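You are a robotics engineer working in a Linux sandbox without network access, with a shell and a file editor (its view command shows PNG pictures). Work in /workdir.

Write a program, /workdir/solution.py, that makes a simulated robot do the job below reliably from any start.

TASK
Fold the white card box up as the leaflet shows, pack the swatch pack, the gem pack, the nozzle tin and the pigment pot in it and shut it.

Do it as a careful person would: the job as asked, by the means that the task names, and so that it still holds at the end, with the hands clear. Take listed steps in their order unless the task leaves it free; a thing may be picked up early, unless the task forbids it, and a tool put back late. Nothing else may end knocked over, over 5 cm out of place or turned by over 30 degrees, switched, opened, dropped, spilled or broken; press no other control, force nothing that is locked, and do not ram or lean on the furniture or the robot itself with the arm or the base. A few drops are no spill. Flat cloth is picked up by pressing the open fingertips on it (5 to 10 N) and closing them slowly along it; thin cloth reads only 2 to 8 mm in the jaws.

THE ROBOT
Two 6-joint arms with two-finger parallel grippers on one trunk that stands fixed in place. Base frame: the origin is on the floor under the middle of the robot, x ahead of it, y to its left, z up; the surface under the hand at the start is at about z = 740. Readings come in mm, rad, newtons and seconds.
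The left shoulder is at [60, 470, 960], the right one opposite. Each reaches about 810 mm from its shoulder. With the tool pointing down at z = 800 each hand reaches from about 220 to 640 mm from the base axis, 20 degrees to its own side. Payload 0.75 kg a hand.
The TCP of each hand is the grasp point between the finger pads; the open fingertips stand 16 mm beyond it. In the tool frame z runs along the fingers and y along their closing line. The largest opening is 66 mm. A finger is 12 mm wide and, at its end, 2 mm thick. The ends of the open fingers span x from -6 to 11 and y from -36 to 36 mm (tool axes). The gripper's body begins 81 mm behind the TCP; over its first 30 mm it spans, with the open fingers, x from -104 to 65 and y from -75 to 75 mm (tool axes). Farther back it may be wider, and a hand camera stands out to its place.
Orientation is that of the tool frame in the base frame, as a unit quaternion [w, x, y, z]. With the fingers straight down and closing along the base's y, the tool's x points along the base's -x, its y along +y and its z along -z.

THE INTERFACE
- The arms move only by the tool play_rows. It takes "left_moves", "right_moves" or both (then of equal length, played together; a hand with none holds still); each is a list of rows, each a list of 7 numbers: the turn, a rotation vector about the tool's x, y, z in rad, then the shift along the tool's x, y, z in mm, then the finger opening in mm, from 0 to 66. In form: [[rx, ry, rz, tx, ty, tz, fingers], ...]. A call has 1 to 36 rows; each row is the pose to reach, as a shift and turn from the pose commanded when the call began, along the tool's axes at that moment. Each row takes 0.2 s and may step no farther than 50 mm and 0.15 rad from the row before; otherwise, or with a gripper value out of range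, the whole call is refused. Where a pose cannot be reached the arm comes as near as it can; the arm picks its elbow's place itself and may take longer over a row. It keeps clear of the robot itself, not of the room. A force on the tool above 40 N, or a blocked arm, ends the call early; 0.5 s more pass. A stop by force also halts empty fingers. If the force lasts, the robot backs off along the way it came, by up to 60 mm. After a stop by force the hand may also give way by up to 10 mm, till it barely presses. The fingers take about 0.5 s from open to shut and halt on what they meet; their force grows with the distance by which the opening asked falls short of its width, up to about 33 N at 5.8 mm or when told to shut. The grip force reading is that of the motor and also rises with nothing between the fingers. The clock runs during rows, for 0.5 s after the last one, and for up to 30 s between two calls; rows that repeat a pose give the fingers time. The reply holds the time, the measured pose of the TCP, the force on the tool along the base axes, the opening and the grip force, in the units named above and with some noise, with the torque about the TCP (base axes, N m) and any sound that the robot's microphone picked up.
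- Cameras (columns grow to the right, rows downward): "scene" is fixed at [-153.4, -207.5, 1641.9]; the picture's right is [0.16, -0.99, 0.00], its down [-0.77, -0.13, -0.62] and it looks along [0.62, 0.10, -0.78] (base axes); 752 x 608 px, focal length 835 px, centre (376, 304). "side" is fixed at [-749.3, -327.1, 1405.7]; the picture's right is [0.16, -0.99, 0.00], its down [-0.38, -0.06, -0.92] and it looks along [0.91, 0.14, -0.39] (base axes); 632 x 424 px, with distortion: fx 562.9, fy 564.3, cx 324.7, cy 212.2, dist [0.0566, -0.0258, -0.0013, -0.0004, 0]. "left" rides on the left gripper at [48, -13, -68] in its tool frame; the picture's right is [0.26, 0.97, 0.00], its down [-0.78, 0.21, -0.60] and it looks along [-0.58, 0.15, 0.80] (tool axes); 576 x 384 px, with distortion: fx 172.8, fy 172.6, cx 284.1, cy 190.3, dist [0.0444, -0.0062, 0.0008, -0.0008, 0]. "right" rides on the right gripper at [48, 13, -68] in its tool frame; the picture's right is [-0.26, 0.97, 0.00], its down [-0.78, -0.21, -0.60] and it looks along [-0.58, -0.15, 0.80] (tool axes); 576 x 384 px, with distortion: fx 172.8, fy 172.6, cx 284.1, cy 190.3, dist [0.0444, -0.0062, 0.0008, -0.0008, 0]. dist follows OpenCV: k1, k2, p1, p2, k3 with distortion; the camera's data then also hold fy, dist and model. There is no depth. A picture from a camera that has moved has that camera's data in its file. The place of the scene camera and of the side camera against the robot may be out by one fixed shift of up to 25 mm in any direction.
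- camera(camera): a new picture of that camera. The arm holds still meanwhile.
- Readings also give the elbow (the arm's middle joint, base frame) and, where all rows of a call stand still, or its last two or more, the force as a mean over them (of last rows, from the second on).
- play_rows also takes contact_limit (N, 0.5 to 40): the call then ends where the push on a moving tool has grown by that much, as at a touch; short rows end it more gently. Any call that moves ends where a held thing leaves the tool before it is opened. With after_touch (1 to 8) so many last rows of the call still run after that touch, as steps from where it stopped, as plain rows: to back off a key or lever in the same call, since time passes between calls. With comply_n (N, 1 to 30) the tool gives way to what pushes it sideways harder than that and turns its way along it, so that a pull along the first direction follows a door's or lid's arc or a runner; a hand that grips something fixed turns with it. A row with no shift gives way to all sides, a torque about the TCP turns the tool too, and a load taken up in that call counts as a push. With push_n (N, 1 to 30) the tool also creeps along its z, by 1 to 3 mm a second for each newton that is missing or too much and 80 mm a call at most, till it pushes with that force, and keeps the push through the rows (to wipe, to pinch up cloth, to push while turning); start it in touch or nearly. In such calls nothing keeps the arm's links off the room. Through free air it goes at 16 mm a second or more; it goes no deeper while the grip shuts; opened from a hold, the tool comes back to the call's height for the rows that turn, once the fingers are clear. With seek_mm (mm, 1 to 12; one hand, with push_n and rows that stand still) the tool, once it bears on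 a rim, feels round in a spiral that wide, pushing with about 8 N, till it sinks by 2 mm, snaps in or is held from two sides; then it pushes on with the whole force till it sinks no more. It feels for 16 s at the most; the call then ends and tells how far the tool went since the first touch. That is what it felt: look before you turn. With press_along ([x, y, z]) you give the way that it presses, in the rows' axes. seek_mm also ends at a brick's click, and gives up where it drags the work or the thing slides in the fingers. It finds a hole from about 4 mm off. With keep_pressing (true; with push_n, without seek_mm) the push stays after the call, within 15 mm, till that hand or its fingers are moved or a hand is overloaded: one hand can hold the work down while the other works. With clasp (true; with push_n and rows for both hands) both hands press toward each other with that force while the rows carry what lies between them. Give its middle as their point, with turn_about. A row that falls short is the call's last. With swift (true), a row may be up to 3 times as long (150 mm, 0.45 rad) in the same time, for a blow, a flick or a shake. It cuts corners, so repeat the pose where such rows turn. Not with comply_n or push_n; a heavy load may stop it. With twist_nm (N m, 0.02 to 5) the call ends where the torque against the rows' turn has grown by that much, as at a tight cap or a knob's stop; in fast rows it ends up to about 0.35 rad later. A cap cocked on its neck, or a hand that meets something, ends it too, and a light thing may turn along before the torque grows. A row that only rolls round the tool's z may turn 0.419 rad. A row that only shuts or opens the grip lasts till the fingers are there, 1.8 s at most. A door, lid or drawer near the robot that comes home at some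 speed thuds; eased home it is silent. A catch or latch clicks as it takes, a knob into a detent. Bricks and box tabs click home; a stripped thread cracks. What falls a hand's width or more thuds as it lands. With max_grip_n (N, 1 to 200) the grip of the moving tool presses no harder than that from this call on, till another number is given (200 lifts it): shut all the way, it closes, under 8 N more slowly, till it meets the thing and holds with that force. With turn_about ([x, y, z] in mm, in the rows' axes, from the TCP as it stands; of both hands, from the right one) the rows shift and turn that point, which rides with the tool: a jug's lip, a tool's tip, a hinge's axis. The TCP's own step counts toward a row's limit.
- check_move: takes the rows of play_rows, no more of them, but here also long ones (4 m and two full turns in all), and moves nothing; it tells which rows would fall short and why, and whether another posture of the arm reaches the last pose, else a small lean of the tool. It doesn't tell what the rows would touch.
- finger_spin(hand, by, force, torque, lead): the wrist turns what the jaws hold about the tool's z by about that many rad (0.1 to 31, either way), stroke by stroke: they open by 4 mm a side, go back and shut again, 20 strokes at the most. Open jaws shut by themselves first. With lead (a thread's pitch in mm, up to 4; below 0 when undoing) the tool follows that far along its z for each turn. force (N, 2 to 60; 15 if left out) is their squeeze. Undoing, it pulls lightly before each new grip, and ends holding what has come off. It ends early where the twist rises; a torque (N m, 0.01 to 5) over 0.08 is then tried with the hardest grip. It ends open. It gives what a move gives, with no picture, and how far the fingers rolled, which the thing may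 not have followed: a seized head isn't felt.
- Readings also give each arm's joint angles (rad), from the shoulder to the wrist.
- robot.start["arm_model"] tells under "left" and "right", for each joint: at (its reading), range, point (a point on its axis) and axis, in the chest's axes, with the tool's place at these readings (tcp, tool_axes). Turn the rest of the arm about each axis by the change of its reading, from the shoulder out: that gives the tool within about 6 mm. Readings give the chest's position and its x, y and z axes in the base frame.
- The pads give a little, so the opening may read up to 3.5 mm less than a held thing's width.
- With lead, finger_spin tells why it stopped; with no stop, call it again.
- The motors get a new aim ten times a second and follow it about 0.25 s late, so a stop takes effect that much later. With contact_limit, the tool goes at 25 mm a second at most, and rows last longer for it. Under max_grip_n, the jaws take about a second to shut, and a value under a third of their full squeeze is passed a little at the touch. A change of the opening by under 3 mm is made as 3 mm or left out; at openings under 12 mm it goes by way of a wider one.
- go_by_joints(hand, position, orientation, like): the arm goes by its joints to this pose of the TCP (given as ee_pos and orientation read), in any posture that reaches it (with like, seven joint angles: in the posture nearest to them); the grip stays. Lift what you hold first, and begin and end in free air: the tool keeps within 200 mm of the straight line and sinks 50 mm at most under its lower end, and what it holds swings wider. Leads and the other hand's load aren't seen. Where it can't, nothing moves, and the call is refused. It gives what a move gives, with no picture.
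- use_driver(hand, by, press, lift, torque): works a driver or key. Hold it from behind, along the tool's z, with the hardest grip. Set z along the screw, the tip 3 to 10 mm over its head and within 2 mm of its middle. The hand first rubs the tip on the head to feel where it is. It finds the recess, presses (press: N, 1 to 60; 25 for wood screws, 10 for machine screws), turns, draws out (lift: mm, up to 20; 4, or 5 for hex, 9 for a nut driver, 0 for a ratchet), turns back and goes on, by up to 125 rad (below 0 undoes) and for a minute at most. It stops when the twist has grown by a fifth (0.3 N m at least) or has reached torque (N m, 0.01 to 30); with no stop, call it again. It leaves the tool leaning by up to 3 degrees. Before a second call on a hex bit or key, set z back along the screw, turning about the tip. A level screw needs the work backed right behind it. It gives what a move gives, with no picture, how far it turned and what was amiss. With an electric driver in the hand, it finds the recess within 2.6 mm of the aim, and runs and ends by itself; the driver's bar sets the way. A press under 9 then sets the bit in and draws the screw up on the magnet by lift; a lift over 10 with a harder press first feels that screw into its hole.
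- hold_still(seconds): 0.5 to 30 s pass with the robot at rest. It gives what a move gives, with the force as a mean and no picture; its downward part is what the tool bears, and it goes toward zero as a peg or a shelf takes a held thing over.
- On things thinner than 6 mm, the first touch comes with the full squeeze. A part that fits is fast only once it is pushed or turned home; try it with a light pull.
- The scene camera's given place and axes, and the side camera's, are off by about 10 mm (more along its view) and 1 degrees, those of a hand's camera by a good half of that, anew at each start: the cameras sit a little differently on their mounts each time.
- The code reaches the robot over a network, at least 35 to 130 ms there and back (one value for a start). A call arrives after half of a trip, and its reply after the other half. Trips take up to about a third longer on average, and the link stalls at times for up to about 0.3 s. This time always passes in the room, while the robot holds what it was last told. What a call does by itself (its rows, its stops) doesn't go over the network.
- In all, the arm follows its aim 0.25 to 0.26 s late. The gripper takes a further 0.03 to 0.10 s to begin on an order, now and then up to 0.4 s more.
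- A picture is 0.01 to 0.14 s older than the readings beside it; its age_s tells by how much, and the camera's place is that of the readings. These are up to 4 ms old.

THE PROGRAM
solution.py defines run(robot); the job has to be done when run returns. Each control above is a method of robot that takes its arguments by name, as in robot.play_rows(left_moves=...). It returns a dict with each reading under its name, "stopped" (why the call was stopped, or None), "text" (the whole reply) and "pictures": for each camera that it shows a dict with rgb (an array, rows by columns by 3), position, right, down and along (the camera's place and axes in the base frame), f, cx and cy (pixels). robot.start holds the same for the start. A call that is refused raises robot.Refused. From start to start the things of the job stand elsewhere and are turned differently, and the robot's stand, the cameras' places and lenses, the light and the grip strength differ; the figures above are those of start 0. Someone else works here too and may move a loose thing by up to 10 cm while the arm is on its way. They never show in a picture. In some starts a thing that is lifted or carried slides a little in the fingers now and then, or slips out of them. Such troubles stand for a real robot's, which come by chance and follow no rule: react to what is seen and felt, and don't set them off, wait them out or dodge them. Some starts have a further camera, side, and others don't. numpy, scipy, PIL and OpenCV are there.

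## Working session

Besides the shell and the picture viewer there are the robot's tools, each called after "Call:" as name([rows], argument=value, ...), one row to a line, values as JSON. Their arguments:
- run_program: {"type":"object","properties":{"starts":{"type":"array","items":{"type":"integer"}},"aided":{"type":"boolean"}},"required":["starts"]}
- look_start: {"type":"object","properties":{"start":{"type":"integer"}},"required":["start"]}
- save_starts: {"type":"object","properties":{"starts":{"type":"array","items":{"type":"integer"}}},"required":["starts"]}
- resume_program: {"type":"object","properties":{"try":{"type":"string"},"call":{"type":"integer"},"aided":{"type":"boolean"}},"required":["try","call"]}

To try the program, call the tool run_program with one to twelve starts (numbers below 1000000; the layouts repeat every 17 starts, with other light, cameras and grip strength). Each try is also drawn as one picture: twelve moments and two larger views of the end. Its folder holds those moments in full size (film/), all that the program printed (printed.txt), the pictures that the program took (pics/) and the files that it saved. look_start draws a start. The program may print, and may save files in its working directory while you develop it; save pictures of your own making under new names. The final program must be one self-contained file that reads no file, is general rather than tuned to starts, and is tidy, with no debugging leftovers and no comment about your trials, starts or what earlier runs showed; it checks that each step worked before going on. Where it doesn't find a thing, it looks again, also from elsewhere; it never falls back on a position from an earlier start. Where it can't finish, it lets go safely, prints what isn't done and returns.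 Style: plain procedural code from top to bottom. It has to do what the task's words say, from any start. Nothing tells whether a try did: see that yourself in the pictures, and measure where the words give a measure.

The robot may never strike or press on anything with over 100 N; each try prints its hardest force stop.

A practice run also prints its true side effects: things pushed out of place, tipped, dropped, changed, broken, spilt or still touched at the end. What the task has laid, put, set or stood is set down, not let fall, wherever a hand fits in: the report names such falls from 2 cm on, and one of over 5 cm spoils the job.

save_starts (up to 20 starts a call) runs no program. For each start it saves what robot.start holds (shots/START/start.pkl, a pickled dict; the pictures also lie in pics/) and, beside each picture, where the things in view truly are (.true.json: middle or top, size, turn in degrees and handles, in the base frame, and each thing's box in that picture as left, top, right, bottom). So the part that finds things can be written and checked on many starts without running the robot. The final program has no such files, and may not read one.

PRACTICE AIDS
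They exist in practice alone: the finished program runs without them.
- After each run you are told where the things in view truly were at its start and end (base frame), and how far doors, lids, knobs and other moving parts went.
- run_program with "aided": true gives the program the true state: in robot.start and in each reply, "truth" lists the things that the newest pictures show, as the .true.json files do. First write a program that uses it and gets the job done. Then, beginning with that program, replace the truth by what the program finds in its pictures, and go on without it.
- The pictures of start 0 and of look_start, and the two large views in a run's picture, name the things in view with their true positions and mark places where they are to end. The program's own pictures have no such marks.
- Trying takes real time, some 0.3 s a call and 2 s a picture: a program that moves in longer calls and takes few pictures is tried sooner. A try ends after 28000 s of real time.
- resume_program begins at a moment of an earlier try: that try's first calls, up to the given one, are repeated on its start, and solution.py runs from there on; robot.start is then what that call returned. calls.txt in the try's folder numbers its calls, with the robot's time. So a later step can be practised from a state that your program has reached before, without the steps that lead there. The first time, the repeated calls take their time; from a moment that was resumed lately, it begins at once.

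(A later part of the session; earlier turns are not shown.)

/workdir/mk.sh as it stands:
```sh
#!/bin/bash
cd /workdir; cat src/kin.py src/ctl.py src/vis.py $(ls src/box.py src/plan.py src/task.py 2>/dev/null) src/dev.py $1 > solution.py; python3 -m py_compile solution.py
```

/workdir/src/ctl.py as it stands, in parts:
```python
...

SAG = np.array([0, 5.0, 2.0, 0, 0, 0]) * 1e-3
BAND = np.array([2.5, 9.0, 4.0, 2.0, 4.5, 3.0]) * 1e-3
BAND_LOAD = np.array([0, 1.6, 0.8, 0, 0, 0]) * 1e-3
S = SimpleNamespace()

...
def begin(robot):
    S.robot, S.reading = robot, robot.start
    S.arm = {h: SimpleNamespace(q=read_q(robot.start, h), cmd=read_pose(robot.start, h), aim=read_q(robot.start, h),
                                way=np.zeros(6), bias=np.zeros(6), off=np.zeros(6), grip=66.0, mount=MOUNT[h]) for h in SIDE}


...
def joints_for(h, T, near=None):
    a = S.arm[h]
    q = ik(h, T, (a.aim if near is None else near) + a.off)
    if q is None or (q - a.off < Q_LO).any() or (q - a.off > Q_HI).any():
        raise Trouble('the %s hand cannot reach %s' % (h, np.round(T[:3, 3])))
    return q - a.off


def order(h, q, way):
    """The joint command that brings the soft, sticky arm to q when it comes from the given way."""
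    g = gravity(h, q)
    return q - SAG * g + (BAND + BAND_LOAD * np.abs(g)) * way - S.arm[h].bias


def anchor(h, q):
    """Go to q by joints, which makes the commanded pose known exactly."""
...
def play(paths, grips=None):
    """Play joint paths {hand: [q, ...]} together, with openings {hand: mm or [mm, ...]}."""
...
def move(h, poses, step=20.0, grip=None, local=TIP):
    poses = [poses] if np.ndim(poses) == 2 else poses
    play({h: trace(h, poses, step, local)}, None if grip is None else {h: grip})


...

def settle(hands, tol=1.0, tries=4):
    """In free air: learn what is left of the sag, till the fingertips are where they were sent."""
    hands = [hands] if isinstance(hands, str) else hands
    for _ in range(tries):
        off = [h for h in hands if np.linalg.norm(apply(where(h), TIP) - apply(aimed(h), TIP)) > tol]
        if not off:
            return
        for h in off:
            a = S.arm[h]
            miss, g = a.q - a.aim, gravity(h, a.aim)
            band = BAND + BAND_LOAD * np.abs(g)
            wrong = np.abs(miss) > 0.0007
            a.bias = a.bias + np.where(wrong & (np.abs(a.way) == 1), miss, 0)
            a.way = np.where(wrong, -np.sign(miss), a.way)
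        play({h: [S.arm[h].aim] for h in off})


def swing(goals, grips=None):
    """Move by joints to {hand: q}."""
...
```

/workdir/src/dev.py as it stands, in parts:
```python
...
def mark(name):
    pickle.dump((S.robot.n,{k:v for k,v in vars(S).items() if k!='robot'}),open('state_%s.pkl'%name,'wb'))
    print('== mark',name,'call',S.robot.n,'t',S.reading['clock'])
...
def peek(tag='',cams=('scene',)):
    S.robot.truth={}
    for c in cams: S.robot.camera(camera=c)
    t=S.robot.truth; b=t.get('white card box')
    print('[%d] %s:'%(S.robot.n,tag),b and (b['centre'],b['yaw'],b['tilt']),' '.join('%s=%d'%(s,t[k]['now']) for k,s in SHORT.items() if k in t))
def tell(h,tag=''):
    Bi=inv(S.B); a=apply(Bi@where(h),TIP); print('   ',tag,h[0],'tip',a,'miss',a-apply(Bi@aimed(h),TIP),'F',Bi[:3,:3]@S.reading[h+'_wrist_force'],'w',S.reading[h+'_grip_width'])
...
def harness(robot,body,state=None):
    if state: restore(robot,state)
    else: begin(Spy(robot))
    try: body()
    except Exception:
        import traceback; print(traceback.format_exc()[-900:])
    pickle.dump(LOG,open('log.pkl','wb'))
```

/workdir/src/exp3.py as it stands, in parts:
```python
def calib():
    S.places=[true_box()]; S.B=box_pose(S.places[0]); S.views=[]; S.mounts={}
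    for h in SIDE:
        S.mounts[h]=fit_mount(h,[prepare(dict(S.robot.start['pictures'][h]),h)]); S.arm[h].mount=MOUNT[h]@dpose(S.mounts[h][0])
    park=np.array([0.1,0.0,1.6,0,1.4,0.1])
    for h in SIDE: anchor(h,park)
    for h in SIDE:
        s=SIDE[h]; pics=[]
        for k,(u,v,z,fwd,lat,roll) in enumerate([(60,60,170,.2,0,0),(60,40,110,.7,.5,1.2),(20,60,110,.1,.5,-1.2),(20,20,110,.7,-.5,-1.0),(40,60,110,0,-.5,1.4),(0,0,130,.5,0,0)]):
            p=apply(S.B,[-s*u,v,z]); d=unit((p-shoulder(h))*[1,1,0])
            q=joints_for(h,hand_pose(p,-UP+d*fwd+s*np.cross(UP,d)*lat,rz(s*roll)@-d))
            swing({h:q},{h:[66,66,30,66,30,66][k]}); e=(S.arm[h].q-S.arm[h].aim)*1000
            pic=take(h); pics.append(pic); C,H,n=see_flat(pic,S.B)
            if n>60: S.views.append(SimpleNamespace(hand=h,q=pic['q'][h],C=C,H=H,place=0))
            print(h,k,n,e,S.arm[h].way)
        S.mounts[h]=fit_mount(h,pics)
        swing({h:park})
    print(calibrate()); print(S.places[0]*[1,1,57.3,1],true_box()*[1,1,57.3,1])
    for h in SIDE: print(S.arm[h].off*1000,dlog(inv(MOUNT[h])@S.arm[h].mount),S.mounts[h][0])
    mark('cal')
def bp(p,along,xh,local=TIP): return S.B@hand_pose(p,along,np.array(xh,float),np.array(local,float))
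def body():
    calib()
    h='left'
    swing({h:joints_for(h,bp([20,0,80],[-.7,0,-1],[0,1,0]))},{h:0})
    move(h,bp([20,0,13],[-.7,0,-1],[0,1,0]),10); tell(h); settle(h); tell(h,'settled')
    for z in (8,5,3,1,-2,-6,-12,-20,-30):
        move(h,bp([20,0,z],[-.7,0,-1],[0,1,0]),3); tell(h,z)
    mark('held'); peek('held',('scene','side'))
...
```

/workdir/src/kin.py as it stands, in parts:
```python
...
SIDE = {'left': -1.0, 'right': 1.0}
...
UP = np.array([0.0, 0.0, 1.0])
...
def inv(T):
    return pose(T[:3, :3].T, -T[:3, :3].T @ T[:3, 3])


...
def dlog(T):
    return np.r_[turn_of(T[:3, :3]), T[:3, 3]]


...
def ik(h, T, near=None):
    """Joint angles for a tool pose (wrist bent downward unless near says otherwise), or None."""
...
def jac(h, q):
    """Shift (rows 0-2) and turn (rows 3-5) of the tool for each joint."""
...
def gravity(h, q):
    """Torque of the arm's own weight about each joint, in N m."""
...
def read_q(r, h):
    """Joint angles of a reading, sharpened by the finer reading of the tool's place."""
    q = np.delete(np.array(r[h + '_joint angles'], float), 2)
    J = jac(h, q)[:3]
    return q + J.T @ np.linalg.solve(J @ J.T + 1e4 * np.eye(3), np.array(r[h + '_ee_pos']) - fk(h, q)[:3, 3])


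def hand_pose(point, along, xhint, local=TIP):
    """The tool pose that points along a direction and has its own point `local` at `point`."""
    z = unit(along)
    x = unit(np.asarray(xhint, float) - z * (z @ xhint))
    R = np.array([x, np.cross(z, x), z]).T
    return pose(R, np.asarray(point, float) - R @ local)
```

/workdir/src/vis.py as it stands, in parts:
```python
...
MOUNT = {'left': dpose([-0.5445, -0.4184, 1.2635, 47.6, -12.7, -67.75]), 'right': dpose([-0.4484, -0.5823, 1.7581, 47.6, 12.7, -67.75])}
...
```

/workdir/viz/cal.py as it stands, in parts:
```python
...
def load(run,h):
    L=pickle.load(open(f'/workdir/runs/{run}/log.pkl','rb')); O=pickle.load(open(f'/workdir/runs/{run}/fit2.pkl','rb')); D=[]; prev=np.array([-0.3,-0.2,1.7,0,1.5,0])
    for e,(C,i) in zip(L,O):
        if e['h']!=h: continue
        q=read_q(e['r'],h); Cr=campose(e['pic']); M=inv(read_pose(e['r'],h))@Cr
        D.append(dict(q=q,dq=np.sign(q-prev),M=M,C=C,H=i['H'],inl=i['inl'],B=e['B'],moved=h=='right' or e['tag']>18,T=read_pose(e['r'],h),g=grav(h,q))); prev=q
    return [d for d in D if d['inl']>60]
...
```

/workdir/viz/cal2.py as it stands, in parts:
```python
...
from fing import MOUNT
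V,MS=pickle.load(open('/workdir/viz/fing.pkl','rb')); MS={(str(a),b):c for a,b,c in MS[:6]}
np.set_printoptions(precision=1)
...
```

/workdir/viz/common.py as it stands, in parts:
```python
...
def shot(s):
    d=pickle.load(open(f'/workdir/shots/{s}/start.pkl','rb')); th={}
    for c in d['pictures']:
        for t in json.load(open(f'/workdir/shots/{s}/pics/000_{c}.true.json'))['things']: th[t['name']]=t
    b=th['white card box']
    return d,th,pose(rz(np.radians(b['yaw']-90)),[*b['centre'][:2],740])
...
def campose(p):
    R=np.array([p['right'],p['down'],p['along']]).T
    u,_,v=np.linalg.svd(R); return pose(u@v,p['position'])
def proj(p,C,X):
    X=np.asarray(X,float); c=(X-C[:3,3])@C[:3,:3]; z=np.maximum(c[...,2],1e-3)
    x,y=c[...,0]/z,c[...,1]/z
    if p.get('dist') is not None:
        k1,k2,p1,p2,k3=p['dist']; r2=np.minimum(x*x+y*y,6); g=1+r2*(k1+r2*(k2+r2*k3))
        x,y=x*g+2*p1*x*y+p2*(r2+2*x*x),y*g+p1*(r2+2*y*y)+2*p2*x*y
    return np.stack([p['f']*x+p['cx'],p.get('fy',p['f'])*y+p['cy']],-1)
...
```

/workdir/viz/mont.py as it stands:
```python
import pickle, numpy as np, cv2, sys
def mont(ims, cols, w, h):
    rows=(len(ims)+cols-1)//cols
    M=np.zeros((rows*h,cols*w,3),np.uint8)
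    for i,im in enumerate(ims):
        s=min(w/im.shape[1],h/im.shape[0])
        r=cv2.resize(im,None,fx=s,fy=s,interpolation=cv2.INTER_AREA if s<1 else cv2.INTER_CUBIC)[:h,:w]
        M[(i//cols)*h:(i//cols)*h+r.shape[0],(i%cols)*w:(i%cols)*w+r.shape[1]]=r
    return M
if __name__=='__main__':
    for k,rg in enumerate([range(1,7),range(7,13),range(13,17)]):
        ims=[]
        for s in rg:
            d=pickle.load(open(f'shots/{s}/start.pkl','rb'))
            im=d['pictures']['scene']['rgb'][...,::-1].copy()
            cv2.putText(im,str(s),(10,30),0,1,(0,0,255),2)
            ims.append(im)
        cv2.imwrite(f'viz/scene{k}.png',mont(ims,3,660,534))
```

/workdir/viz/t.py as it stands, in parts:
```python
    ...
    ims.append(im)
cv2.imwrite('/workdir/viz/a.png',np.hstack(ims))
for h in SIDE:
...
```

```bash
cd /workdir; cat > viz/servo.py <<'E'
import sys,pickle,glob; sys.path.insert(0,'/workdir/src')
from kin import *
np.set_printoptions(precision=2,suppress=True,linewidth=200)
X=[]
for f in sys.argv[1:]:
    L=pickle.load(open(f+'/log.pkl','rb'))
    for e,n in zip(L,L[1:]):
        if e['call']!='play_rows': continue
        for h in SIDE:
            a=e['arm'][h]; q=read_q(e['r'],h)
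            if np.abs(q-a['q']).max()<0.003: continue
            cmd=n['arm'][h]['cmd']; qc=ik(h,cmd,q)
            tau=jac(h,q).T@np.r_[np.array(e['r'][h+'_wrist_force'])/1000,e['r'][h+'_wrist_torque']]
            X.append((h,(qc-q)*1000,tau,a['way'],gravity(h,q),np.abs(a['aim']-a['q']),q,np.array(e['r'][h+'_ee_pos'])[2]))
for x in X[-12:]: print(x[0],x[1],x[2],x[3])
d,t,w,g,m,q=[np.array([x[k] for x in X]) for k in range(1,7)]; z=np.array([x[7] for x in X]); sd=np.array([SIDE[x[0]] for x in X])
for j in range(6):
    A=np.c_[-t[:,j],np.ones(len(X)),sd,g[:,j]]; c=np.linalg.lstsq(A,d[:,j],rcond=None)[0]; print(j,'mrad/Nm,const,side,g',c,'res',np.std(A@c-d[:,j]).round(2))
    k=(z>790)&(m[:,j]>.03)&(np.abs(w[:,j])==1); A=np.c_[w[:,j],w[:,j]*np.abs(g[:,j]),g[:,j],np.ones(len(X)),sd][k]; c=np.linalg.lstsq(A,d[k,j],rcond=None)[0]; print('    band,bandload,sag,const,side',c,'res',np.std(A@c-d[k,j]).round(2),k.sum(),np.abs(g[k,j]).mean().round(2))
E
python3 viz/servo.py runs/007_start13; cat runs/007_start13/calls.txt | head -8
```

```text
right [ -3.82 -31.1    1.39   1.84  -0.53   2.  ] [-0.31  0.12 -1.06 -0.14 -0.86  0.  ] [-1. -1.  1.  1.  1.  1.]
left [  0.15  -7.82  -4.18  14.73  -9.56 -16.91] [-0.1  -0.06  1.32 -0.26  0.93 -0.03] [ 1.  1. -1.  1. -1. -1.]
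left [-2.48 -8.14  9.07  9.84 -6.96 -7.82] [-0.2  -1.51 -0.99  0.11 -0.14 -0.03] [-1.  1.  1.  1. -1. -1.]
left [ -0.64  -8.68  -6.39   3.97 -11.16  -3.8 ] [ 0.53 -0.07  1.38 -0.16  1.04 -0.02] [-1.  1. -1.  1. -1. -1.]
left [ -0.91 -11.09  -4.01   5.55 -11.98  -4.78] [ 0.74  0.18  1.44 -0.13  1.07 -0.02] [-1.  1. -1.  1. -1. -1.]
left [ -0.61  -8.84  -3.52   4.94 -13.72  -4.76] [ 0.96 -0.5   0.99 -0.04  1.   -0.04] [-1.  1. -1.  1. -1. -1.]
left [ -0.33  -4.98  -5.42   1.33 -13.07  -1.74] [ 0.87 -1.52  0.55  0.04  1.   -0.02] [-1.  1. -1.  1. -1. -1.]
left [ -0.35  -0.12  -5.     3.07 -13.89  -6.69] [ 0.45 -2.37  0.4   0.03  1.08 -0.02] [-1.  1. -1.  1. -1. -1.]
left [ -0.     6.13  -6.53  -1.44 -12.51  -3.6 ] [ 0.82 -4.28 -0.36  0.29  1.26  0.01] [-1.  1. -1.  1. -1. -1.]
left [  0.31  14.89  -4.98  -5.85 -11.62  -3.41] [ 0.24 -6.09 -1.35  0.39  1.1  -0.01] [-1.  1. -1.  1. -1. -1.]
left [-0.97 27.01 -4.73 -6.65 -8.81 -5.02] [-0.02 -8.44 -1.84  0.5   1.44 -0.02] [-1.  1. -1.  1. -1. -1.]
left [ -0.67  42.4   -2.89 -11.6  -10.01  -5.22] [ -0.15 -11.3   -3.18   0.78   1.45   0.01] [-1.  1. -1.  1. -1. -1.]
0 mrad/Nm,const,side,g [-0.7  -0.44  0.66  0.  ] res 3.61
    band,bandload,sag,const,side [ 4.27  0.    0.   -0.79  1.02] res 1.83 15 0.0
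1 mrad/Nm,const,side,g [  4.97 -73.72   5.61   7.15] res 14.63
    band,bandload,sag,const,side [ -3.01   3.1   -0.9  -20.11   2.91] res 1.62 14 7.6
2 mrad/Nm,const,side,g [  3.67 -14.99  -0.18   3.21] res 4.81
    band,bandload,sag,const,side [ 11.9   -0.7    4.55 -21.31  -1.13] res 2.86 14 3.56
3 mrad/Nm,const,side,g [ 11.07   0.42  -0.03 -19.01] res 5.02
    band,bandload,sag,const,side [  1.02  13.51 -17.62   0.31   0.31] res 2.74 11 0.21
4 mrad/Nm,const,side,g [  1.59   0.82   1.28 -41.4 ] res 4.36
    band,bandload,sag,const,side [  3.69  -2.28 -26.82   1.2   -0.48] res 2.35 15 0.13
5 mrad/Nm,const,side,g [-138.43   -0.26    0.14  -42.48] res 5.19
    band,bandload,sag,const,side [    3.73  4095.06 -4001.92    -0.14     0.27] res 3.91 15 0.01
1 1.1 s go_by_joints
2 3.0 s go_by_joints
3 6.2 s play_rows
4 6.3 s camera
5 10.0 s play_rows
6 10.1 s camera
7 15.4 s play_rows
8 15.6 s camera
```

```bash
cd /workdir; python3 - <<'E'
s=open('src/ctl.py').read()
s=s.replace("""SAG = np.array([0, 5.0, 2.0, 0, 0, 0]) * 1e-3
BAND = np.array([2.5, 9.0, 4.0, 2.0, 4.5, 3.0]) * 1e-3
BAND_LOAD = np.array([0, 1.6, 0.8, 0, 0, 0]) * 1e-3
""","""SAG = np.array([0, 3.5, 1.4, 17.0, 25.0, 0]) * 1e-3
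BAND = np.array([3.5, 2.0, 4.0, 3.0, 3.5, 3.5]) * 1e-3
BAND_LOAD = np.array([0, 2.4, 1.3, 0, 0, 0]) * 1e-3
GIVE = np.array([4.0, 4.5, 2.5, 15.0, 10.0, 0]) * 1e-6
""")
s=s.replace("off=np.zeros(6), grip","off=np.zeros(6), push=np.zeros(3), grip")
s=s.replace("""    return q - SAG * g + (BAND + BAND_LOAD * np.abs(g)) * way - S.arm[h].bias
""","""    return q - SAG * g + (BAND + BAND_LOAD * np.abs(g)) * way - S.arm[h].bias + GIVE * (jac(h, q)[:3].T @ S.arm[h].push)
""")
s=s.replace("""def settle(""","""def lean(h, force):
    \"\"\"Make a hand that is in touch push with about this force (base frame, N), without sliding.\"\"\"
    S.arm[h].push = np.asarray(force, float)
    play({h: [S.arm[h].aim]})


def settle(""")
open('src/ctl.py','w').write(s)
s=open('src/exp3.py').read()
open('src/expc.py','w').write(s[:s.index('def body')].replace("            print(h,k,n,e,S.arm[h].way)\n","").replace("    for h in SIDE: print(S.arm[h].off*1000,dlog(inv(MOUNT[h])@S.arm[h].mount),S.mounts[h][0])\n",""))
E
sed -i 's#src/dev.py $1#src/dev.py src/expc.py $1#' mk.sh
cat > src/exp4.py <<'E'
def body():
    calib()
    h='left'; A=[-.7,-.35,-1]; X=[0,1,0]
    swing({h:joints_for(h,bp([45,-25,80],A,X))},{h:0})
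    move(h,bp([45,-25,13],A,X),10); settle(h)
    move(h,bp([45,-25,2],A,X),3); lean(h,[0,0,-10]); tell(h)
    mark('held')
    h='right'; t=np.radians(30); A=[.3,-np.sin(t),-np.cos(t)]; X=[-1,0,0]
    swing({h:joints_for(h,bp([-30,150,70],A,X))},{h:0})
    move(h,bp([-30,150,10],A,X),10); settle(h); tell(h)
    move(h,bp([-30,150,-1],A,X),3); tell(h)
    for v in (144,140,137,134):
        move(h,bp([-30,v,-1],A,X),2); tell(h,v)
    peek('pushed',('right','scene'))
    for a in (10,20,35,50,70,90):
        r=47; move(h,bp([-30,86.5+r*np.cos(np.radians(a)),r*np.sin(np.radians(a))],A,X),3); tell(h,a); peek(a,('right',))
    peek('up',('scene','side'))
    mark('up')
def run(robot): harness(robot,body)
E
./mk.sh src/exp4.py
```

```text
(no output)
```

Call:
run_program(starts=[13], aided=true)

```text
start 13: the program ran to its end; ended at 95 s after 63 calls; force stops 0; side effects: kit box is still touched; picture: runs/008_start13/film.png
truly, at the start (base frame, mm): white card box middle [418.0, -43.0, 741.0], turned -179.0 degrees; swatch pack middle [376.0, 310.0, 750.0], turned -46.0 degrees; white card box inside top [418.0, -45.0, 743.0], turned -179.0 degrees; gem pack middle [572.0, 283.0, 750.0], turned 88.0 degrees; nozzle tin middle [460.0, 364.0, 750.0], turned -5.0 degrees; pigment pot middle [583.0, 115.0, 751.0], turned -2.0 degrees; white card box right side middle [305.0, -45.0, 741.0], turned to -0.0 degrees (shut 90.0, open 0.0); white card box right front ear middle [304.0, 58.0, 741.0], turned to -0.0 degrees (shut 90.0, open 0.0); white card box right back ear middle [307.0, -148.0, 741.0], turned to 0.0 degrees (shut 90.0, open 0.0); white card box front wall middle [417.0, 60.0, 741.0], turned to -0.0 degrees (shut 90.0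, open 0.0); white card box wall top middle [416.0, 90.0, 741.0], turned to -0.0 degrees (shut 90.0, open 0.0); white card box inner wall middle [416.0, 119.0, 741.0], turned to -0.0 degrees (shut 90.0, open 0.0); white card box back wall middle [420.0, -147.0, 741.0], turned to -0.0 degrees (shut 90.0, open 0.0); white card box right lid wing middle [319.0, -249.0, 741.0], turned to 0.0 degrees (shut 90.0, open 0.0); white card box left side middle [531.0, -42.0, 741.0], turned to -0.0 degrees (shut 90.0, open 0.0); white card box left front ear middle [530.0, 61.0, 741.0], turned to -0.0 degrees (shut 90.0, open 0.0)
truly, at the end (base frame, mm): white card box middle [419.0, -45.0, 741.0], turned -179.0 degrees; swatch pack middle [376.0, 310.0, 750.0], turned -46.0 degrees; white card box inside top [419.0, -47.0, 743.0], turned -179.0 degrees; gem pack middle [572.0, 283.0, 750.0], turned 88.0 degrees; nozzle tin middle [460.0, 364.0, 750.0], turned -5.0 degrees; pigment pot middle [583.0, 115.0, 751.0], turned -2.0 degrees; white card box front wall middle [418.0, 58.0, 742.0], turned to 0.0 degrees (shut 90.0, open 0.0); white card box wall top middle [418.0, 88.0, 742.0], turned to -0.0 degrees (shut 90.0, open 0.0); white card box left front ear middle [531.0, 59.0, 742.0], turned to 0.0 degrees (shut 90.0, open 0.0); white card box left side middle [533.0, -44.0, 742.0], turned to 0.0 degrees (shut 90.0, open 0.0); white card box inner wall middle [417.0, 117.0, 742.0], turned to -0.0 degrees (shut 90.0, open 0.0); white card box right side middle [306.0, -47.0, 742.0], turned to 0.0 degrees (shut 90.0, open 0.0); white card box right front ear middle [305.0, 56.0, 742.0], turned to 0.0 degrees (shut 90.0, open 0.0); white card box back wall middle [421.0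, -148.0, 741.0], turned to 0.0 degrees (shut 90.0, open 0.0); white card box right back ear middle [308.0, -149.0, 742.0], turned to 0.0 degrees (shut 90.0, open 0.0); white card box left back ear middle [534.0, -146.0, 742.0], turned to 0.0 degrees (shut 90.0, open 0.0)
truly, parts that move: white card box right side turns from 90 (shut) to 0 (open) degrees: -0 at the start, -0 to -0 on the way, 0 at the end; white card box right front ear turns from 90 (shut) to 0 (open) degrees: -0 at the start, -0 to -0 on the way, 0 at the end; white card box right back ear turns from 90 (shut) to 0 (open) degrees: 0 at the start, 0 to 0 on the way, 0 at the end; white card box front wall turns from 90 (shut) to 0 (open) degrees: -0 at the start, -0 to -0 on the way, 0 at the end; white card box wall top turns from 90 (shut) to 0 (open) degrees: -0 at the start, -0 to -0 on the way, -0 at the end; white card box inner wall turns from 90 (shut) to 0 (open) degrees: -0 at the start, -0 to -0 on the way, -0 at the end; white card box back wall turns from 90 (shut) to 0 (open) degrees: -0 at the start, -0 to -0 on the way, 0 at the end; white card box right lid wing turns from 90 (shut) to 0 (open) degrees: 0 at the start, 0 to 0 on the way, 0 at the end
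[0.8 1.2 0.9 0.7 0.4 1.3 0.9 1.1 0.5 0.8 0.3 1.4]
[ 423.1  -41.3 -268.7  740.7] [ 418.  -43. -269.  740.]
== mark cal call 28 t 59.5
     l tip [ 43.9 -23.5   3.9] miss [-1.1  1.5  1.9] F [ 7.6  4.  16.8] w 0.0
== mark held call 36 t 70.7
     r tip [-30.3 152.1  61.1] miss [-0.3  2.1 51.1] F [1.1 0.5 1.5] w 0.0
     r tip [-30.5 152.2  60.9] miss [-0.5  2.2 61.9] F [ 0.3 -0.6  1.8] w 0.0
    144 r tip [-32.  149.6  60.5] miss [-2.   5.6 61.5] F [0.  1.  1.6] w 0.0
    140 r tip [-33.5 146.3  60.4] miss [-3.5  6.3 61.4] F [-0.4  1.5  1.3] w 0.0
    137 r tip [-34.5 144.   60.3] miss [-4.5  7.  61.3] F [-0.9  1.7  1.5] w 0.0
    134 r tip [-34.8 142.7  60.9] miss [-4.8  8.7 61.9] F [-3.8  1.5  1.1] w 0.0
[49] pushed: ([419.0, -45.0, 741.0], -179.0, 0) S+=0 S-=0 F+=0 F-=0 B+=0 B-=0 fw=0 top=0 in=0 bw=0
    10 r tip [-27.1 141.6  71.4] miss [ 2.9  8.8 63.3] F [-0.3  0.3 -3.3] w 0.0
[51] 10: ([419.0, -45.0, 741.0], -179.0, 0) S+=0 S-=0 F+=0 F-=0 B+=0 B-=0 fw=0 top=0 in=0 bw=0
    20 r tip [-18.4 136.6  82.6] miss [11.6  6.  66.5] F [-0.8 -1.2 -2.6] w 0.0
[53] 20: ([419.0, -45.0, 741.0], -179.0, 0) S+=0 S-=0 F+=0 F-=0 B+=0 B-=0 fw=0 top=0 in=0 bw=0
    35 r tip [ -7.8 130.3  99.5] miss [22.2  5.3 72.5] F [-0.3  0.2 -2.4] w 0.0
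[55] 35: ([419.0, -45.0, 741.0], -179.0, 0) S+=0 S-=0 F+=0 F-=0 B+=0 B-=0 fw=0 top=0 in=0 bw=0
    50 r tip [ -3.  120.9 111.7] miss [27.   4.1 75.7] F [-0.6  0.6 -2. ] w 0.0
[57] 50: ([419.0, -45.0, 741.0], -179.0, 0) S+=0 S-=0 F+=0 F-=0 B+=0 B-=0 fw=0 top=0 in=0 bw=0
    70 r tip [ -0.  105.  125.4] miss [30.   2.4 81.2] F [-0.5  0.3 -1. ] w 0.0
[59] 70: ([419.0, -45.0, 741.0], -179.0, 0) S+=0 S-=0 F+=0 F-=0 B+=0 B-=0 fw=0 top=0 in=0 bw=0
    90 r tip [ -7.2  88.4 128.3] miss [22.8  1.9 81.3] F [-3.5  1.9 -0.3] w 0.0
[61] 90: ([419.0, -45.0, 741.0], -179.0, 0) S+=0 S-=0 F+=0 F-=0 B+=0 B-=0 fw=0 top=0 in=0 bw=0
[63] up: ([419.0, -45.0, 741.0], -179.0, 0) S+=0 S-=0 F+=0 F-=0 B+=0 B-=0 fw=0 top=0 in=0 bw=0
== mark up call 63 t 94.4
```

```bash
cd /workdir; ls runs/008_start13/pics | tail -8; cat > viz/show.py <<'E'
import sys,glob,cv2; sys.path.insert(0,'/workdir/viz')
from mont import mont
run=sorted(glob.glob('/workdir/runs/*'+sys.argv[1]+'*'))[-1] if sys.argv[1]!='last' else sorted(glob.glob('/workdir/runs/*'))[-1]
cols=int(sys.argv[2]); w=int(sys.argv[3]); ims=[]
for a in sys.argv[4:]:
    a,_,crop=a.partition('@'); fs=sorted(glob.glob(run+'/pics/*'+a.split(':')[0]+'*.png'))
    if ':' in a: fs=eval('fs[%s]'%a.split(':',1)[1]); fs=[fs] if isinstance(fs,str) else fs
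    for f in fs:
        im=cv2.imread(f)
        if crop: x0,y0,x1,y1=map(int,crop.split(',')); im=im[y0:y1,x0:x1]
        im=(255*(im/255.)**0.8).astype('uint8'); s=w/im.shape[1]; im=cv2.resize(im,None,fx=s,fy=s,interpolation=cv2.INTER_CUBIC if s>1 else cv2.INTER_AREA)
        cv2.putText(im,f.split('/')[-1][:-4],(4,16),0,.55,(0,0,255),2); ims.append(im)
cv2.imwrite('/workdir/viz/a.png',mont(ims,cols,w,min(i.shape[0] for i in ims)))
E
python3 viz/show.py last 2 700 scene:-2 side:-1; python3 -c "
import pickle
L=pickle.load(open('runs/008_start13/log.pkl','rb'))
for e in L[35:46]: print(e['n'],e['r'].get('right_ee_pos'),e['r'].get('right_elbow'),e['r'].get('right_joint angles'),e['r'].get('stopped'),[k for k in e['r'] if 'right_' not in k and 'left_' not in k][2:])
"
```

```text
072_right.json
072_right.png
074_right.json
074_right.png
075_scene.json
075_scene.png
076_side.json
076_side.png
36 [443.9, -431.6, 1053.3] [118.0, -464.1, 1259.9] [0.099, -0.003, 0.0, 1.606, 0.0, 1.401, 0.103] None ["left joints allow a turn about the tool's z of", 'chest position', 'chest axes', 'truth']
37 [270.4, -81.2, 825.2] [110.1, -317.1, 1220.0] [1.251, 0.358, 0.0, 2.089, -1.072, 0.459, 0.515] None ["right joints allow a turn about the tool's z of", 'chest position', 'chest axes', 'truth']
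38 [269.6, -80.9, 817.0] [112.1, -311.8, 1216.9] [1.253, 0.379, 0.0, 2.093, -1.122, 0.447, 0.569] None ['right hand out of reach, approached as far as the arm can', "right joints allow a turn about the tool's z of", 'chest position', 'chest axes', 'truth']
39 [269.5, -81.1, 816.8] [112.1, -311.8, 1216.9] [1.253, 0.379, 0.0, 2.094, -1.122, 0.447, 0.569] None ['right hand out of reach, approached as far as the arm can', "right joints allow a turn about the tool's z of", 'chest position', 'chest axes', 'truth']
40 [269.3, -81.3, 816.6] [112.1, -311.8, 1216.9] [1.253, 0.379, 0.0, 2.094, -1.122, 0.447, 0.569] None ['right hand out of reach, approached as far as the arm can', "right joints allow a turn about the tool's z of", 'chest position', 'chest axes', 'truth']
41 [269.3, -81.5, 816.3] [112.1, -311.8, 1216.9] [1.255, 0.379, 0.0, 2.094, -1.122, 0.447, 0.569] None ['right hand out of reach, approached as far as the arm can', "right joints allow a turn about the tool's z of", 'chest position', 'chest axes', 'truth']
42 [269.2, -81.7, 816.1] [112.1, -311.8, 1216.9] [1.255, 0.379, 0.0, 2.094, -1.122, 0.447, 0.569] None ['right hand out of reach, approached as far as the arm can', "right joints allow a turn about the tool's z of", 'chest position', 'chest axes', 'truth']
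43 [269.1, -81.8, 815.9] [112.1, -311.8, 1216.9] [1.255, 0.38, 0.0, 2.096, -1.122, 0.447, 0.569] None ['right hand out of reach, approached as far as the arm can', "right joints allow a turn about the tool's z of", 'chest position', 'chest axes', 'truth']
44 [271.6, -83.4, 815.5] [112.7, -311.8, 1216.1] [1.244, 0.38, 0.0, 2.094, -1.115, 0.442, 0.546] None ["right joints allow a turn about the tool's z of", 'chest position', 'chest axes', 'truth']
45 [274.9, -84.8, 815.3] [115.0, -313.0, 1215.7] [1.236, 0.38, 0.0, 2.094, -1.114, 0.438, 0.538] None ["right joints allow a turn about the tool's z of", 'chest position', 'chest axes', 'truth']
46 [277.2, -85.8, 815.1] [116.0, -313.0, 1215.9] [1.227, 0.38, 0.0, 2.094, -1.108, 0.435, 0.527] None ["right joints allow a turn about the tool's z of", 'chest position', 'chest axes', 'truth']
```

View /workdir/viz/a.png

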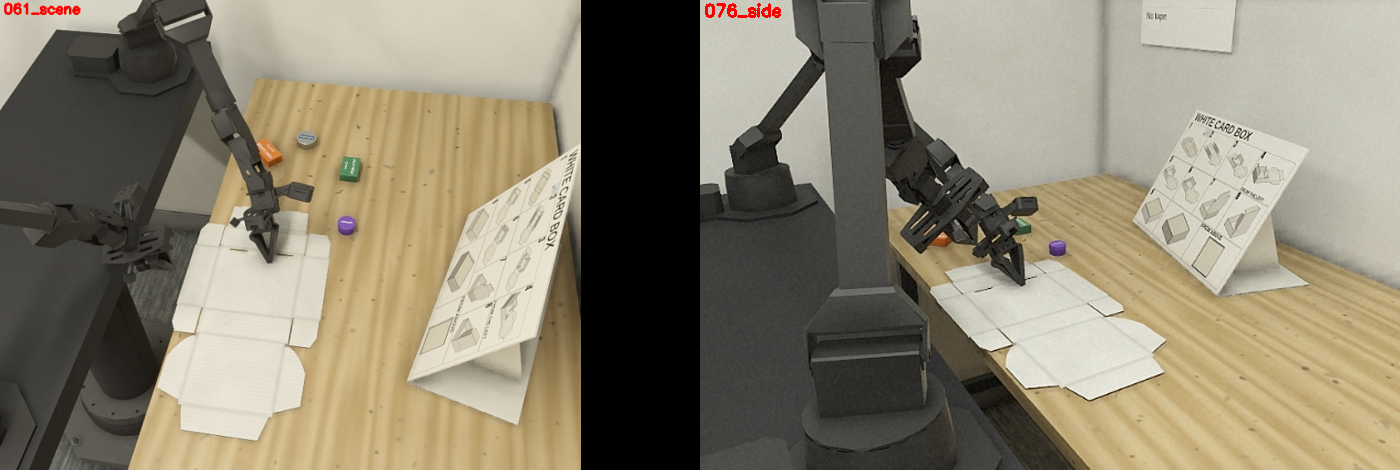

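```bash
cd /workdir
cat > src/exp5.py <<'E'
def body():
    park=np.array([-0.3,0.0,1.6,0,1.4,0.1]); anchor('left',park)
    h='right'; anchor(h,ik(h,hand_pose([400,-100,950],-UP,np.array([-1.,0,0]))))
    def chk(Ts,hh='right'):
        r=S.robot.check_move(**{hh+'_moves':[dlog(inv(S.arm[hh].cmd)@T).tolist()+[S.arm[hh].grip] for T in Ts]}); return r['text']
    for xh in ([-1,0,0],[0,-1,0],[1,-.1,0],[0,1,0]):
        for z in (650,700,743,790,820,850,880):
            A=hand_pose([400,-100,z],-UP,np.array(xh,float),np.zeros(3)); Bq=hand_pose([100,-100,z],-UP,np.array(xh,float),np.zeros(3))
            print(xh,z,chk([hand_pose([400,-100,930],-UP,np.array(xh,float),np.zeros(3)),A,Bq])[27:])
    for z in (760,820,860):
        for y in (-300,0,100): print(z,y,chk([hand_pose([400,y,z],-UP,np.array([-1.,0,0]),np.zeros(3)),hand_pose([100,y,z],-UP,np.array([-1.,0,0]),np.zeros(3))])[27:])
    for xl in ([-1,0,0],[0,1,0],[0,-1,0]):
        anchor('right',ik(h,hand_pose([380,-250,900],-UP,np.array([-1.,0,0]))))
        anchor('left',ik('left',hand_pose([380,50,850],-UP,np.array(xl,float),np.zeros(3))))
        for xh in ([-1,0,0],[0,-1,0],[0,1,0]):
            print('L',xl,S.reading['left_ee_pos'],'R',xh,chk([hand_pose([380,-250,850],-UP,np.array(xh,float),np.zeros(3)),hand_pose([380,50,850],-UP,np.array(xh,float),np.zeros(3))])[27:])
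def run(robot): harness(robot,body)
E
./mk.sh src/exp5.py
```

```text
(no output)
```

Call:
run_program(starts=[13])

```text
start 13: the program ran to its end; ended at 18 s after 54 calls; force stops 0; side effects: none; picture: runs/009_start13/film.png
truly, at the start (base frame, mm): white card box middle [418.0, -43.0, 741.0], turned -179.0 degrees; swatch pack middle [376.0, 310.0, 750.0], turned -46.0 degrees; white card box inside top [418.0, -45.0, 743.0], turned -179.0 degrees; gem pack middle [572.0, 283.0, 750.0], turned 88.0 degrees; nozzle tin middle [460.0, 364.0, 750.0], turned -5.0 degrees; pigment pot middle [583.0, 115.0, 751.0], turned -2.0 degrees; white card box right side middle [305.0, -45.0, 741.0], turned to -0.0 degrees (shut 90.0, open 0.0); white card box right front ear middle [304.0, 58.0, 741.0], turned to -0.0 degrees (shut 90.0, open 0.0); white card box right back ear middle [307.0, -148.0, 741.0], turned to 0.0 degrees (shut 90.0, open 0.0); white card box front wall middle [417.0, 60.0, 741.0], turned to -0.0 degrees (shut 90.0, open 0.0); white card box wall top middle [416.0, 90.0, 741.0], turned to -0.0 degrees (shut 90.0, open 0.0); white card box inner wall middle [416.0, 119.0, 741.0], turned to -0.0 degrees (shut 90.0, open 0.0); white card box back wall middle [420.0, -147.0, 741.0], turned to -0.0 degrees (shut 90.0, open 0.0); white card box right lid wing middle [319.0, -249.0, 741.0], turned to 0.0 degrees (shut 90.0, open 0.0); white card box left side middle [531.0, -42.0, 741.0], turned to -0.0 degrees (shut 90.0, open 0.0); white card box left front ear middle [530.0, 61.0, 741.0], turned to -0.0 degrees (shut 90.0, open 0.0)
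truly, at the end (base frame, mm): white card box middle [418.0, -43.0, 741.0], turned -179.0 degrees; swatch pack middle [376.0, 310.0, 750.0], turned -46.0 degrees; white card box inside top [418.0, -45.0, 743.0], turned -179.0 degrees; gem pack middle [572.0, 283.0, 750.0], turned 88.0 degrees; nozzle tin middle [460.0, 364.0, 750.0], turned -5.0 degrees; pigment pot middle [583.0, 115.0, 751.0], turned -2.0 degrees; white card box front wall middle [417.0, 60.0, 741.0], turned to -0.0 degrees (shut 90.0, open 0.0); white card box wall top middle [416.0, 90.0, 741.0], turned to -0.0 degrees (shut 90.0, open 0.0); white card box right front ear middle [304.0, 58.0, 741.0], turned to -0.0 degrees (shut 90.0, open 0.0); white card box inner wall middle [416.0, 119.0, 741.0], turned to -0.0 degrees (shut 90.0, open 0.0); white card box right side middle [305.0, -45.0, 741.0], turned to -0.0 degrees (shut 90.0, open 0.0); white card box lid middle [421.0, -245.0, 741.0], turned to 0.0 degrees (shut 90.0, open 0.0); white card box right lid wing middle [319.0, -249.0, 741.0], turned to 0.0 degrees (shut 90.0, open 0.0); white card box left front ear middle [530.0, 61.0, 741.0], turned to -0.0 degrees (shut 90.0, open 0.0); white card box lid flap middle [423.0, -338.0, 741.0], turned to 0.0 degrees (shut 90.0, open 0.0); white card box back wall middle [420.0, -147.0, 741.0], turned to -0.0 degrees (shut 90.0, open 0.0)
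truly, parts that move: white card box right side turns from 90 (shut) to 0 (open) degrees: -0 at the start, -0 to -0 on the way, -0 at the end; white card box right front ear turns from 90 (shut) to 0 (open) degrees: -0 at the start, -0 to -0 on the way, -0 at the end; white card box right back ear turns from 90 (shut) to 0 (open) degrees: 0 at the start, 0 to 0 on the way, 0 at the end; white card box front wall turns from 90 (shut) to 0 (open) degrees: -0 at the start, -0 to -0 on the way, -0 at the end; white card box wall top turns from 90 (shut) to 0 (open) degrees: -0 at the start, -0 to -0 on the way, -0 at the end; white card box inner wall turns from 90 (shut) to 0 (open) degrees: -0 at the start, -0 to -0 on the way, -0 at the end; white card box back wall turns from 90 (shut) to 0 (open) degrees: -0 at the start, -0 to -0 on the way, -0 at the end; white card box right lid wing turns from 90 (shut) to 0 (open) degrees: 0 at the start, 0 to 0 on the way, 0 at the end
es the last pose from here)
820 0 : row 2 (row 2: the arm would meet the robot's body; short by 92.0 mm and 0.0 rad; no clear posture reaches the last pose from here)
820 100 : row 1, 2 (row 1: the arm is stretched; short by 104.0 mm and 0.017 rad; no clear posture reaches the last pose from here)
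860 -300 
860 0 
860 100 : row 1, 2 (row 1: the arm is stretched; short by 106.0 mm and 0.017 rad; another posture of the arm reaches the last pose)
L [-1, 0, 0] [380.7, 51.2, 860.9] R [-1, 0, 0] : row 2 (row 2: the arm would meet the other arm; short by 84.0 mm and 0.0 rad; no clear posture reaches the last pose from here; it does with the tool turned by [0.367, -0.367, 0.0] rad about the base axes)
L [-1, 0, 0] [380.7, 51.2, 860.9] R [0, -1, 0] : row 2 (row 2: the arm would meet the other arm; short by 87.0 mm and 0.0 rad; no clear posture reaches the last pose from here; it does with the tool turned by [0.367, -0.367, 0.0] rad about the base axes)
L [-1, 0, 0] [380.7, 51.2, 860.9] R [0, 1, 0] : row 2 (row 2: the arm would meet the other arm; short by 87.0 mm and 0.0 rad; no clear posture reaches the last pose from here; it does with the tool turned by [0.367, -0.367, 0.0] rad about the base axes)
L [0, 1, 0] [381.7, 49.1, 860.6] R [-1, 0, 0] : row 2 (row 2: the arm would meet the other arm; short by 157.0 mm and 0.0 rad; no clear posture reaches the last pose from here)
L [0, 1, 0] [381.7, 49.1, 860.6] R [0, -1, 0] : row 2 (row 2: the arm would meet the other arm; short by 156.0 mm and 0.0 rad; no clear posture reaches the last pose from here)
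L [0, 1, 0] [381.7, 49.1, 860.6] R [0, 1, 0] : row 2 (row 2: the arm would meet the other arm; short by 156.0 mm and 0.0 rad; no clear posture reaches the last pose from here)
L [0, -1, 0] [381.2, 49.1, 860.5] R [-1, 0, 0] : row 2 (row 2: the arm would meet the other arm; short by 84.0 mm and 0.0 rad; no clear posture reaches the last pose from here; it does with the tool turned by [0.524, 0.0, 0.0] rad about the base axes)
L [0, -1, 0] [381.2, 49.1, 860.5] R [0, -1, 0] : row 2 (row 2: the arm would meet the other arm; short by 87.0 mm and 0.0 rad; no clear posture reaches the last pose from here; it does with the tool turned by [0.367, -0.367, 0.0] rad about the base axes)
L [0, -1, 0] [381.2, 49.1, 860.5] R [0, 1, 0] : row 2 (row 2: the arm would meet the other arm; short by 87.0 mm and 0.0 rad; no clear posture reaches the last pose from here; it does with the tool turned by [0.524, 0.0, 0.0] rad about the base axes)
```

```bash
cd /workdir; head -32 runs/009_start13/printed.txt | sed 's/; no clear.*//; s/the arm would meet//; s/ and 0.0 rad//' | cut -c1-110
cat > viz/t.py <<'E'
from common import *
ims=[]
for s in (7,13,3):
    d,th,B=shot(s); p=d['pictures']['scene']; im=(255*(p['rgb'][...,::-1]/255.)**.55).astype(np.uint8).copy(); C=campose(p)
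    for x,z,c in [(190,833,(0,0,255)),(190,783,(0,255,0)),(-190,833,(255,0,0))]:
        for y in range(-600,601,50): cv2.circle(im,tuple(proj(p,C,[x,y,z]).astype(int)),2,c,-1)
    ims.append(im)
cv2.imwrite('/workdir/viz/a.png',mont(ims,3,600,486))
E
python3 viz/t.py
```

```text
[-1, 0, 0] 650 : row 3 (row 3:  the robot's body; short by 108.0 mm
[-1, 0, 0] 700 : row 3 (row 3:  the robot's body; short by 142.0 mm
[-1, 0, 0] 743 : row 3 (row 3:  the robot's body; short by 143.0 mm
[-1, 0, 0] 790 : row 3 (row 3:  the robot's body; short by 105.0 mm
[-1, 0, 0] 820 : row 3 (row 3:  the robot's body; short by 93.0 mm
[-1, 0, 0] 850 : row 3 (row 3:  the robot's body; short by 88.0 mm
[-1, 0, 0] 880 
[0, -1, 0] 650 : row 3 (row 3:  the robot's body; short by 108.0 mm
[0, -1, 0] 700 : row 3 (row 3:  the robot's body; short by 155.0 mm
[0, -1, 0] 743 : row 3 (row 3:  the robot's body; short by 155.0 mm
[0, -1, 0] 790 : row 3 (row 3:  the robot's body; short by 139.0 mm
[0, -1, 0] 820 : row 3 (row 3:  the robot's body; short by 128.0 mm
[0, -1, 0] 850 : row 3 (row 3:  the robot's body; short by 114.0 mm
[0, -1, 0] 880 
[1, -0.1, 0] 650 : row 3 (row 3:  the robot's body; short by 190.0 mm
[1, -0.1, 0] 700 : row 3 (row 3:  the robot's body; short by 194.0 mm
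[1, -0.1, 0] 743 : row 3 (row 3:  the robot's body; short by 117.0 mm
[1, -0.1, 0] 790 : row 3 (row 3:  the robot's body; short by 109.0 mm
[1, -0.1, 0] 820 : row 3 (row 3:  the robot's body; short by 97.0 mm
[1, -0.1, 0] 850 : row 3 (row 3:  the robot's body; short by 85.0 mm
[1, -0.1, 0] 880 
[0, 1, 0] 650 : row 3 (row 3:  the robot's body; short by 108.0 mm
[0, 1, 0] 700 : row 3 (row 3:  the robot's body; short by 155.0 mm
[0, 1, 0] 743 : row 3 (row 3:  the robot's body; short by 155.0 mm
[0, 1, 0] 790 : row 3 (row 3:  the robot's body; short by 139.0 mm
[0, 1, 0] 820 : row 3 (row 3:  the robot's body; short by 128.0 mm
[0, 1, 0] 850 : row 3 (row 3:  the robot's body; short by 114.0 mm
[0, 1, 0] 880 
760 -300 : row 2 (row 2:  the robot's body; short by 137.0 mm
760 0 : row 2 (row 2:  the robot's body; short by 138.0 mm
760 100 : row 1, 2 (row 1: joint 2 at its end (1 is at the shoulder); short by 106.0 mm and 0.017 rad
820 -300 : row 2 (row 2:  the robot's body; short by 92.0 mm
```

View /workdir/viz/a.png

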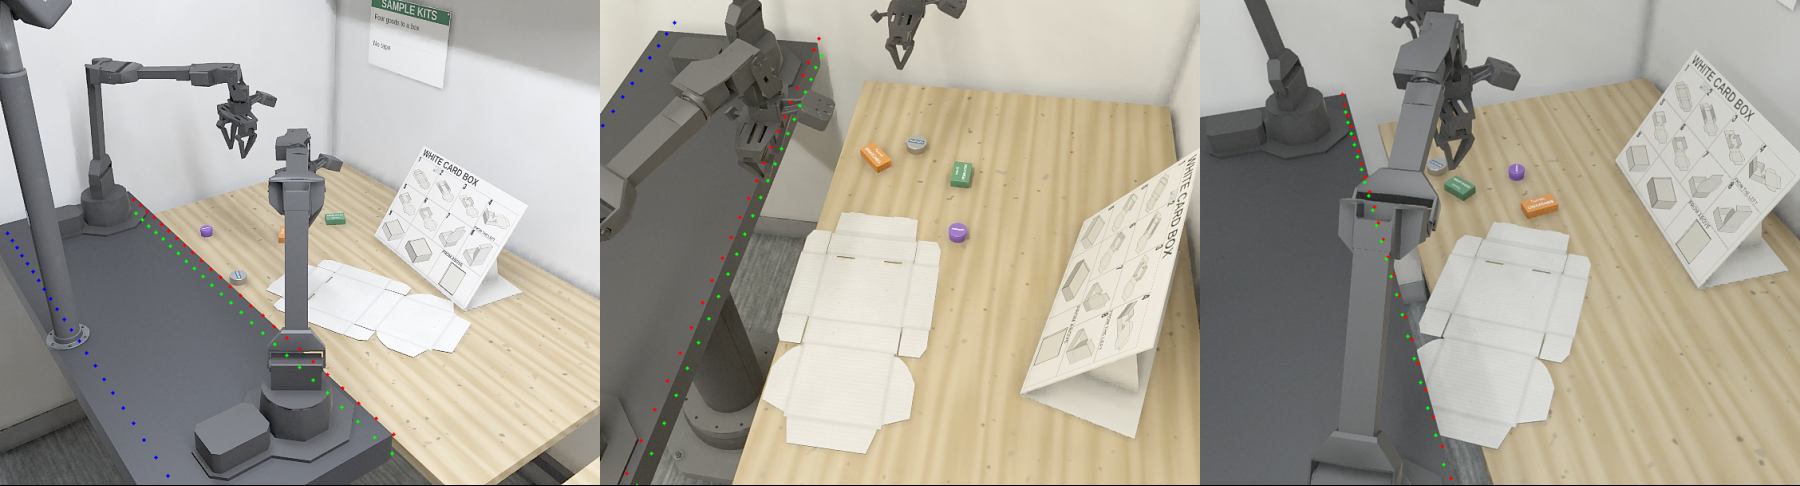

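```bash
cd /workdir
cat > viz/t.py <<'E'
from common import *
ims=[]
for s in range(17):
    acc=None
    for k in (s,s+17):
        if k in (0,23): continue
        d,th,B=shot(k)
        for c,p in d['pictures'].items():
            C=campose(p); ys,xs=np.meshgrid(np.arange(700,-800,-4.),np.arange(1100,0,-4.)); X=np.stack([xs,ys,xs*0+740],-1)
            m=proj(p,C,X).astype(np.float32); im=cv2.remap(p['rgb'],m[...,0],m[...,1],cv2.INTER_LINEAR).astype(float)
            z=(X-C[:3,3])@C[:3,2]; dist=np.linalg.norm(X-C[:3,3],axis=2)
            w=(cv2.erode((im.max(2)>85).astype(np.uint8),np.ones((3,3)))*(z>.45*dist))*((C[2,3]-740)/dist**3*p['f']**2)**1
            acc=[im*w[...,None],w] if acc is None else [acc[0]+im*w[...,None],acc[1]+w]
    im=(acc[0]/(acc[1][...,None]+1e-12))[...,::-1].astype(np.uint8).copy()
    px=lambda x,y:(int((700-y)/4),int((1100-x)/4))
    cv2.line(im,px(180,600),px(180,-600),(0,0,255))
    for y in (470,-470): cv2.circle(im,px(60,y),150,(255,0,0))
    cv2.putText(im,str(s),(5,20),0,.7,(0,0,255),2); ims.append(im)
cv2.imwrite('/workdir/viz/a.png',mont(ims,5,375,275))
E
python3 viz/t.py
```

```text
(no output)
```

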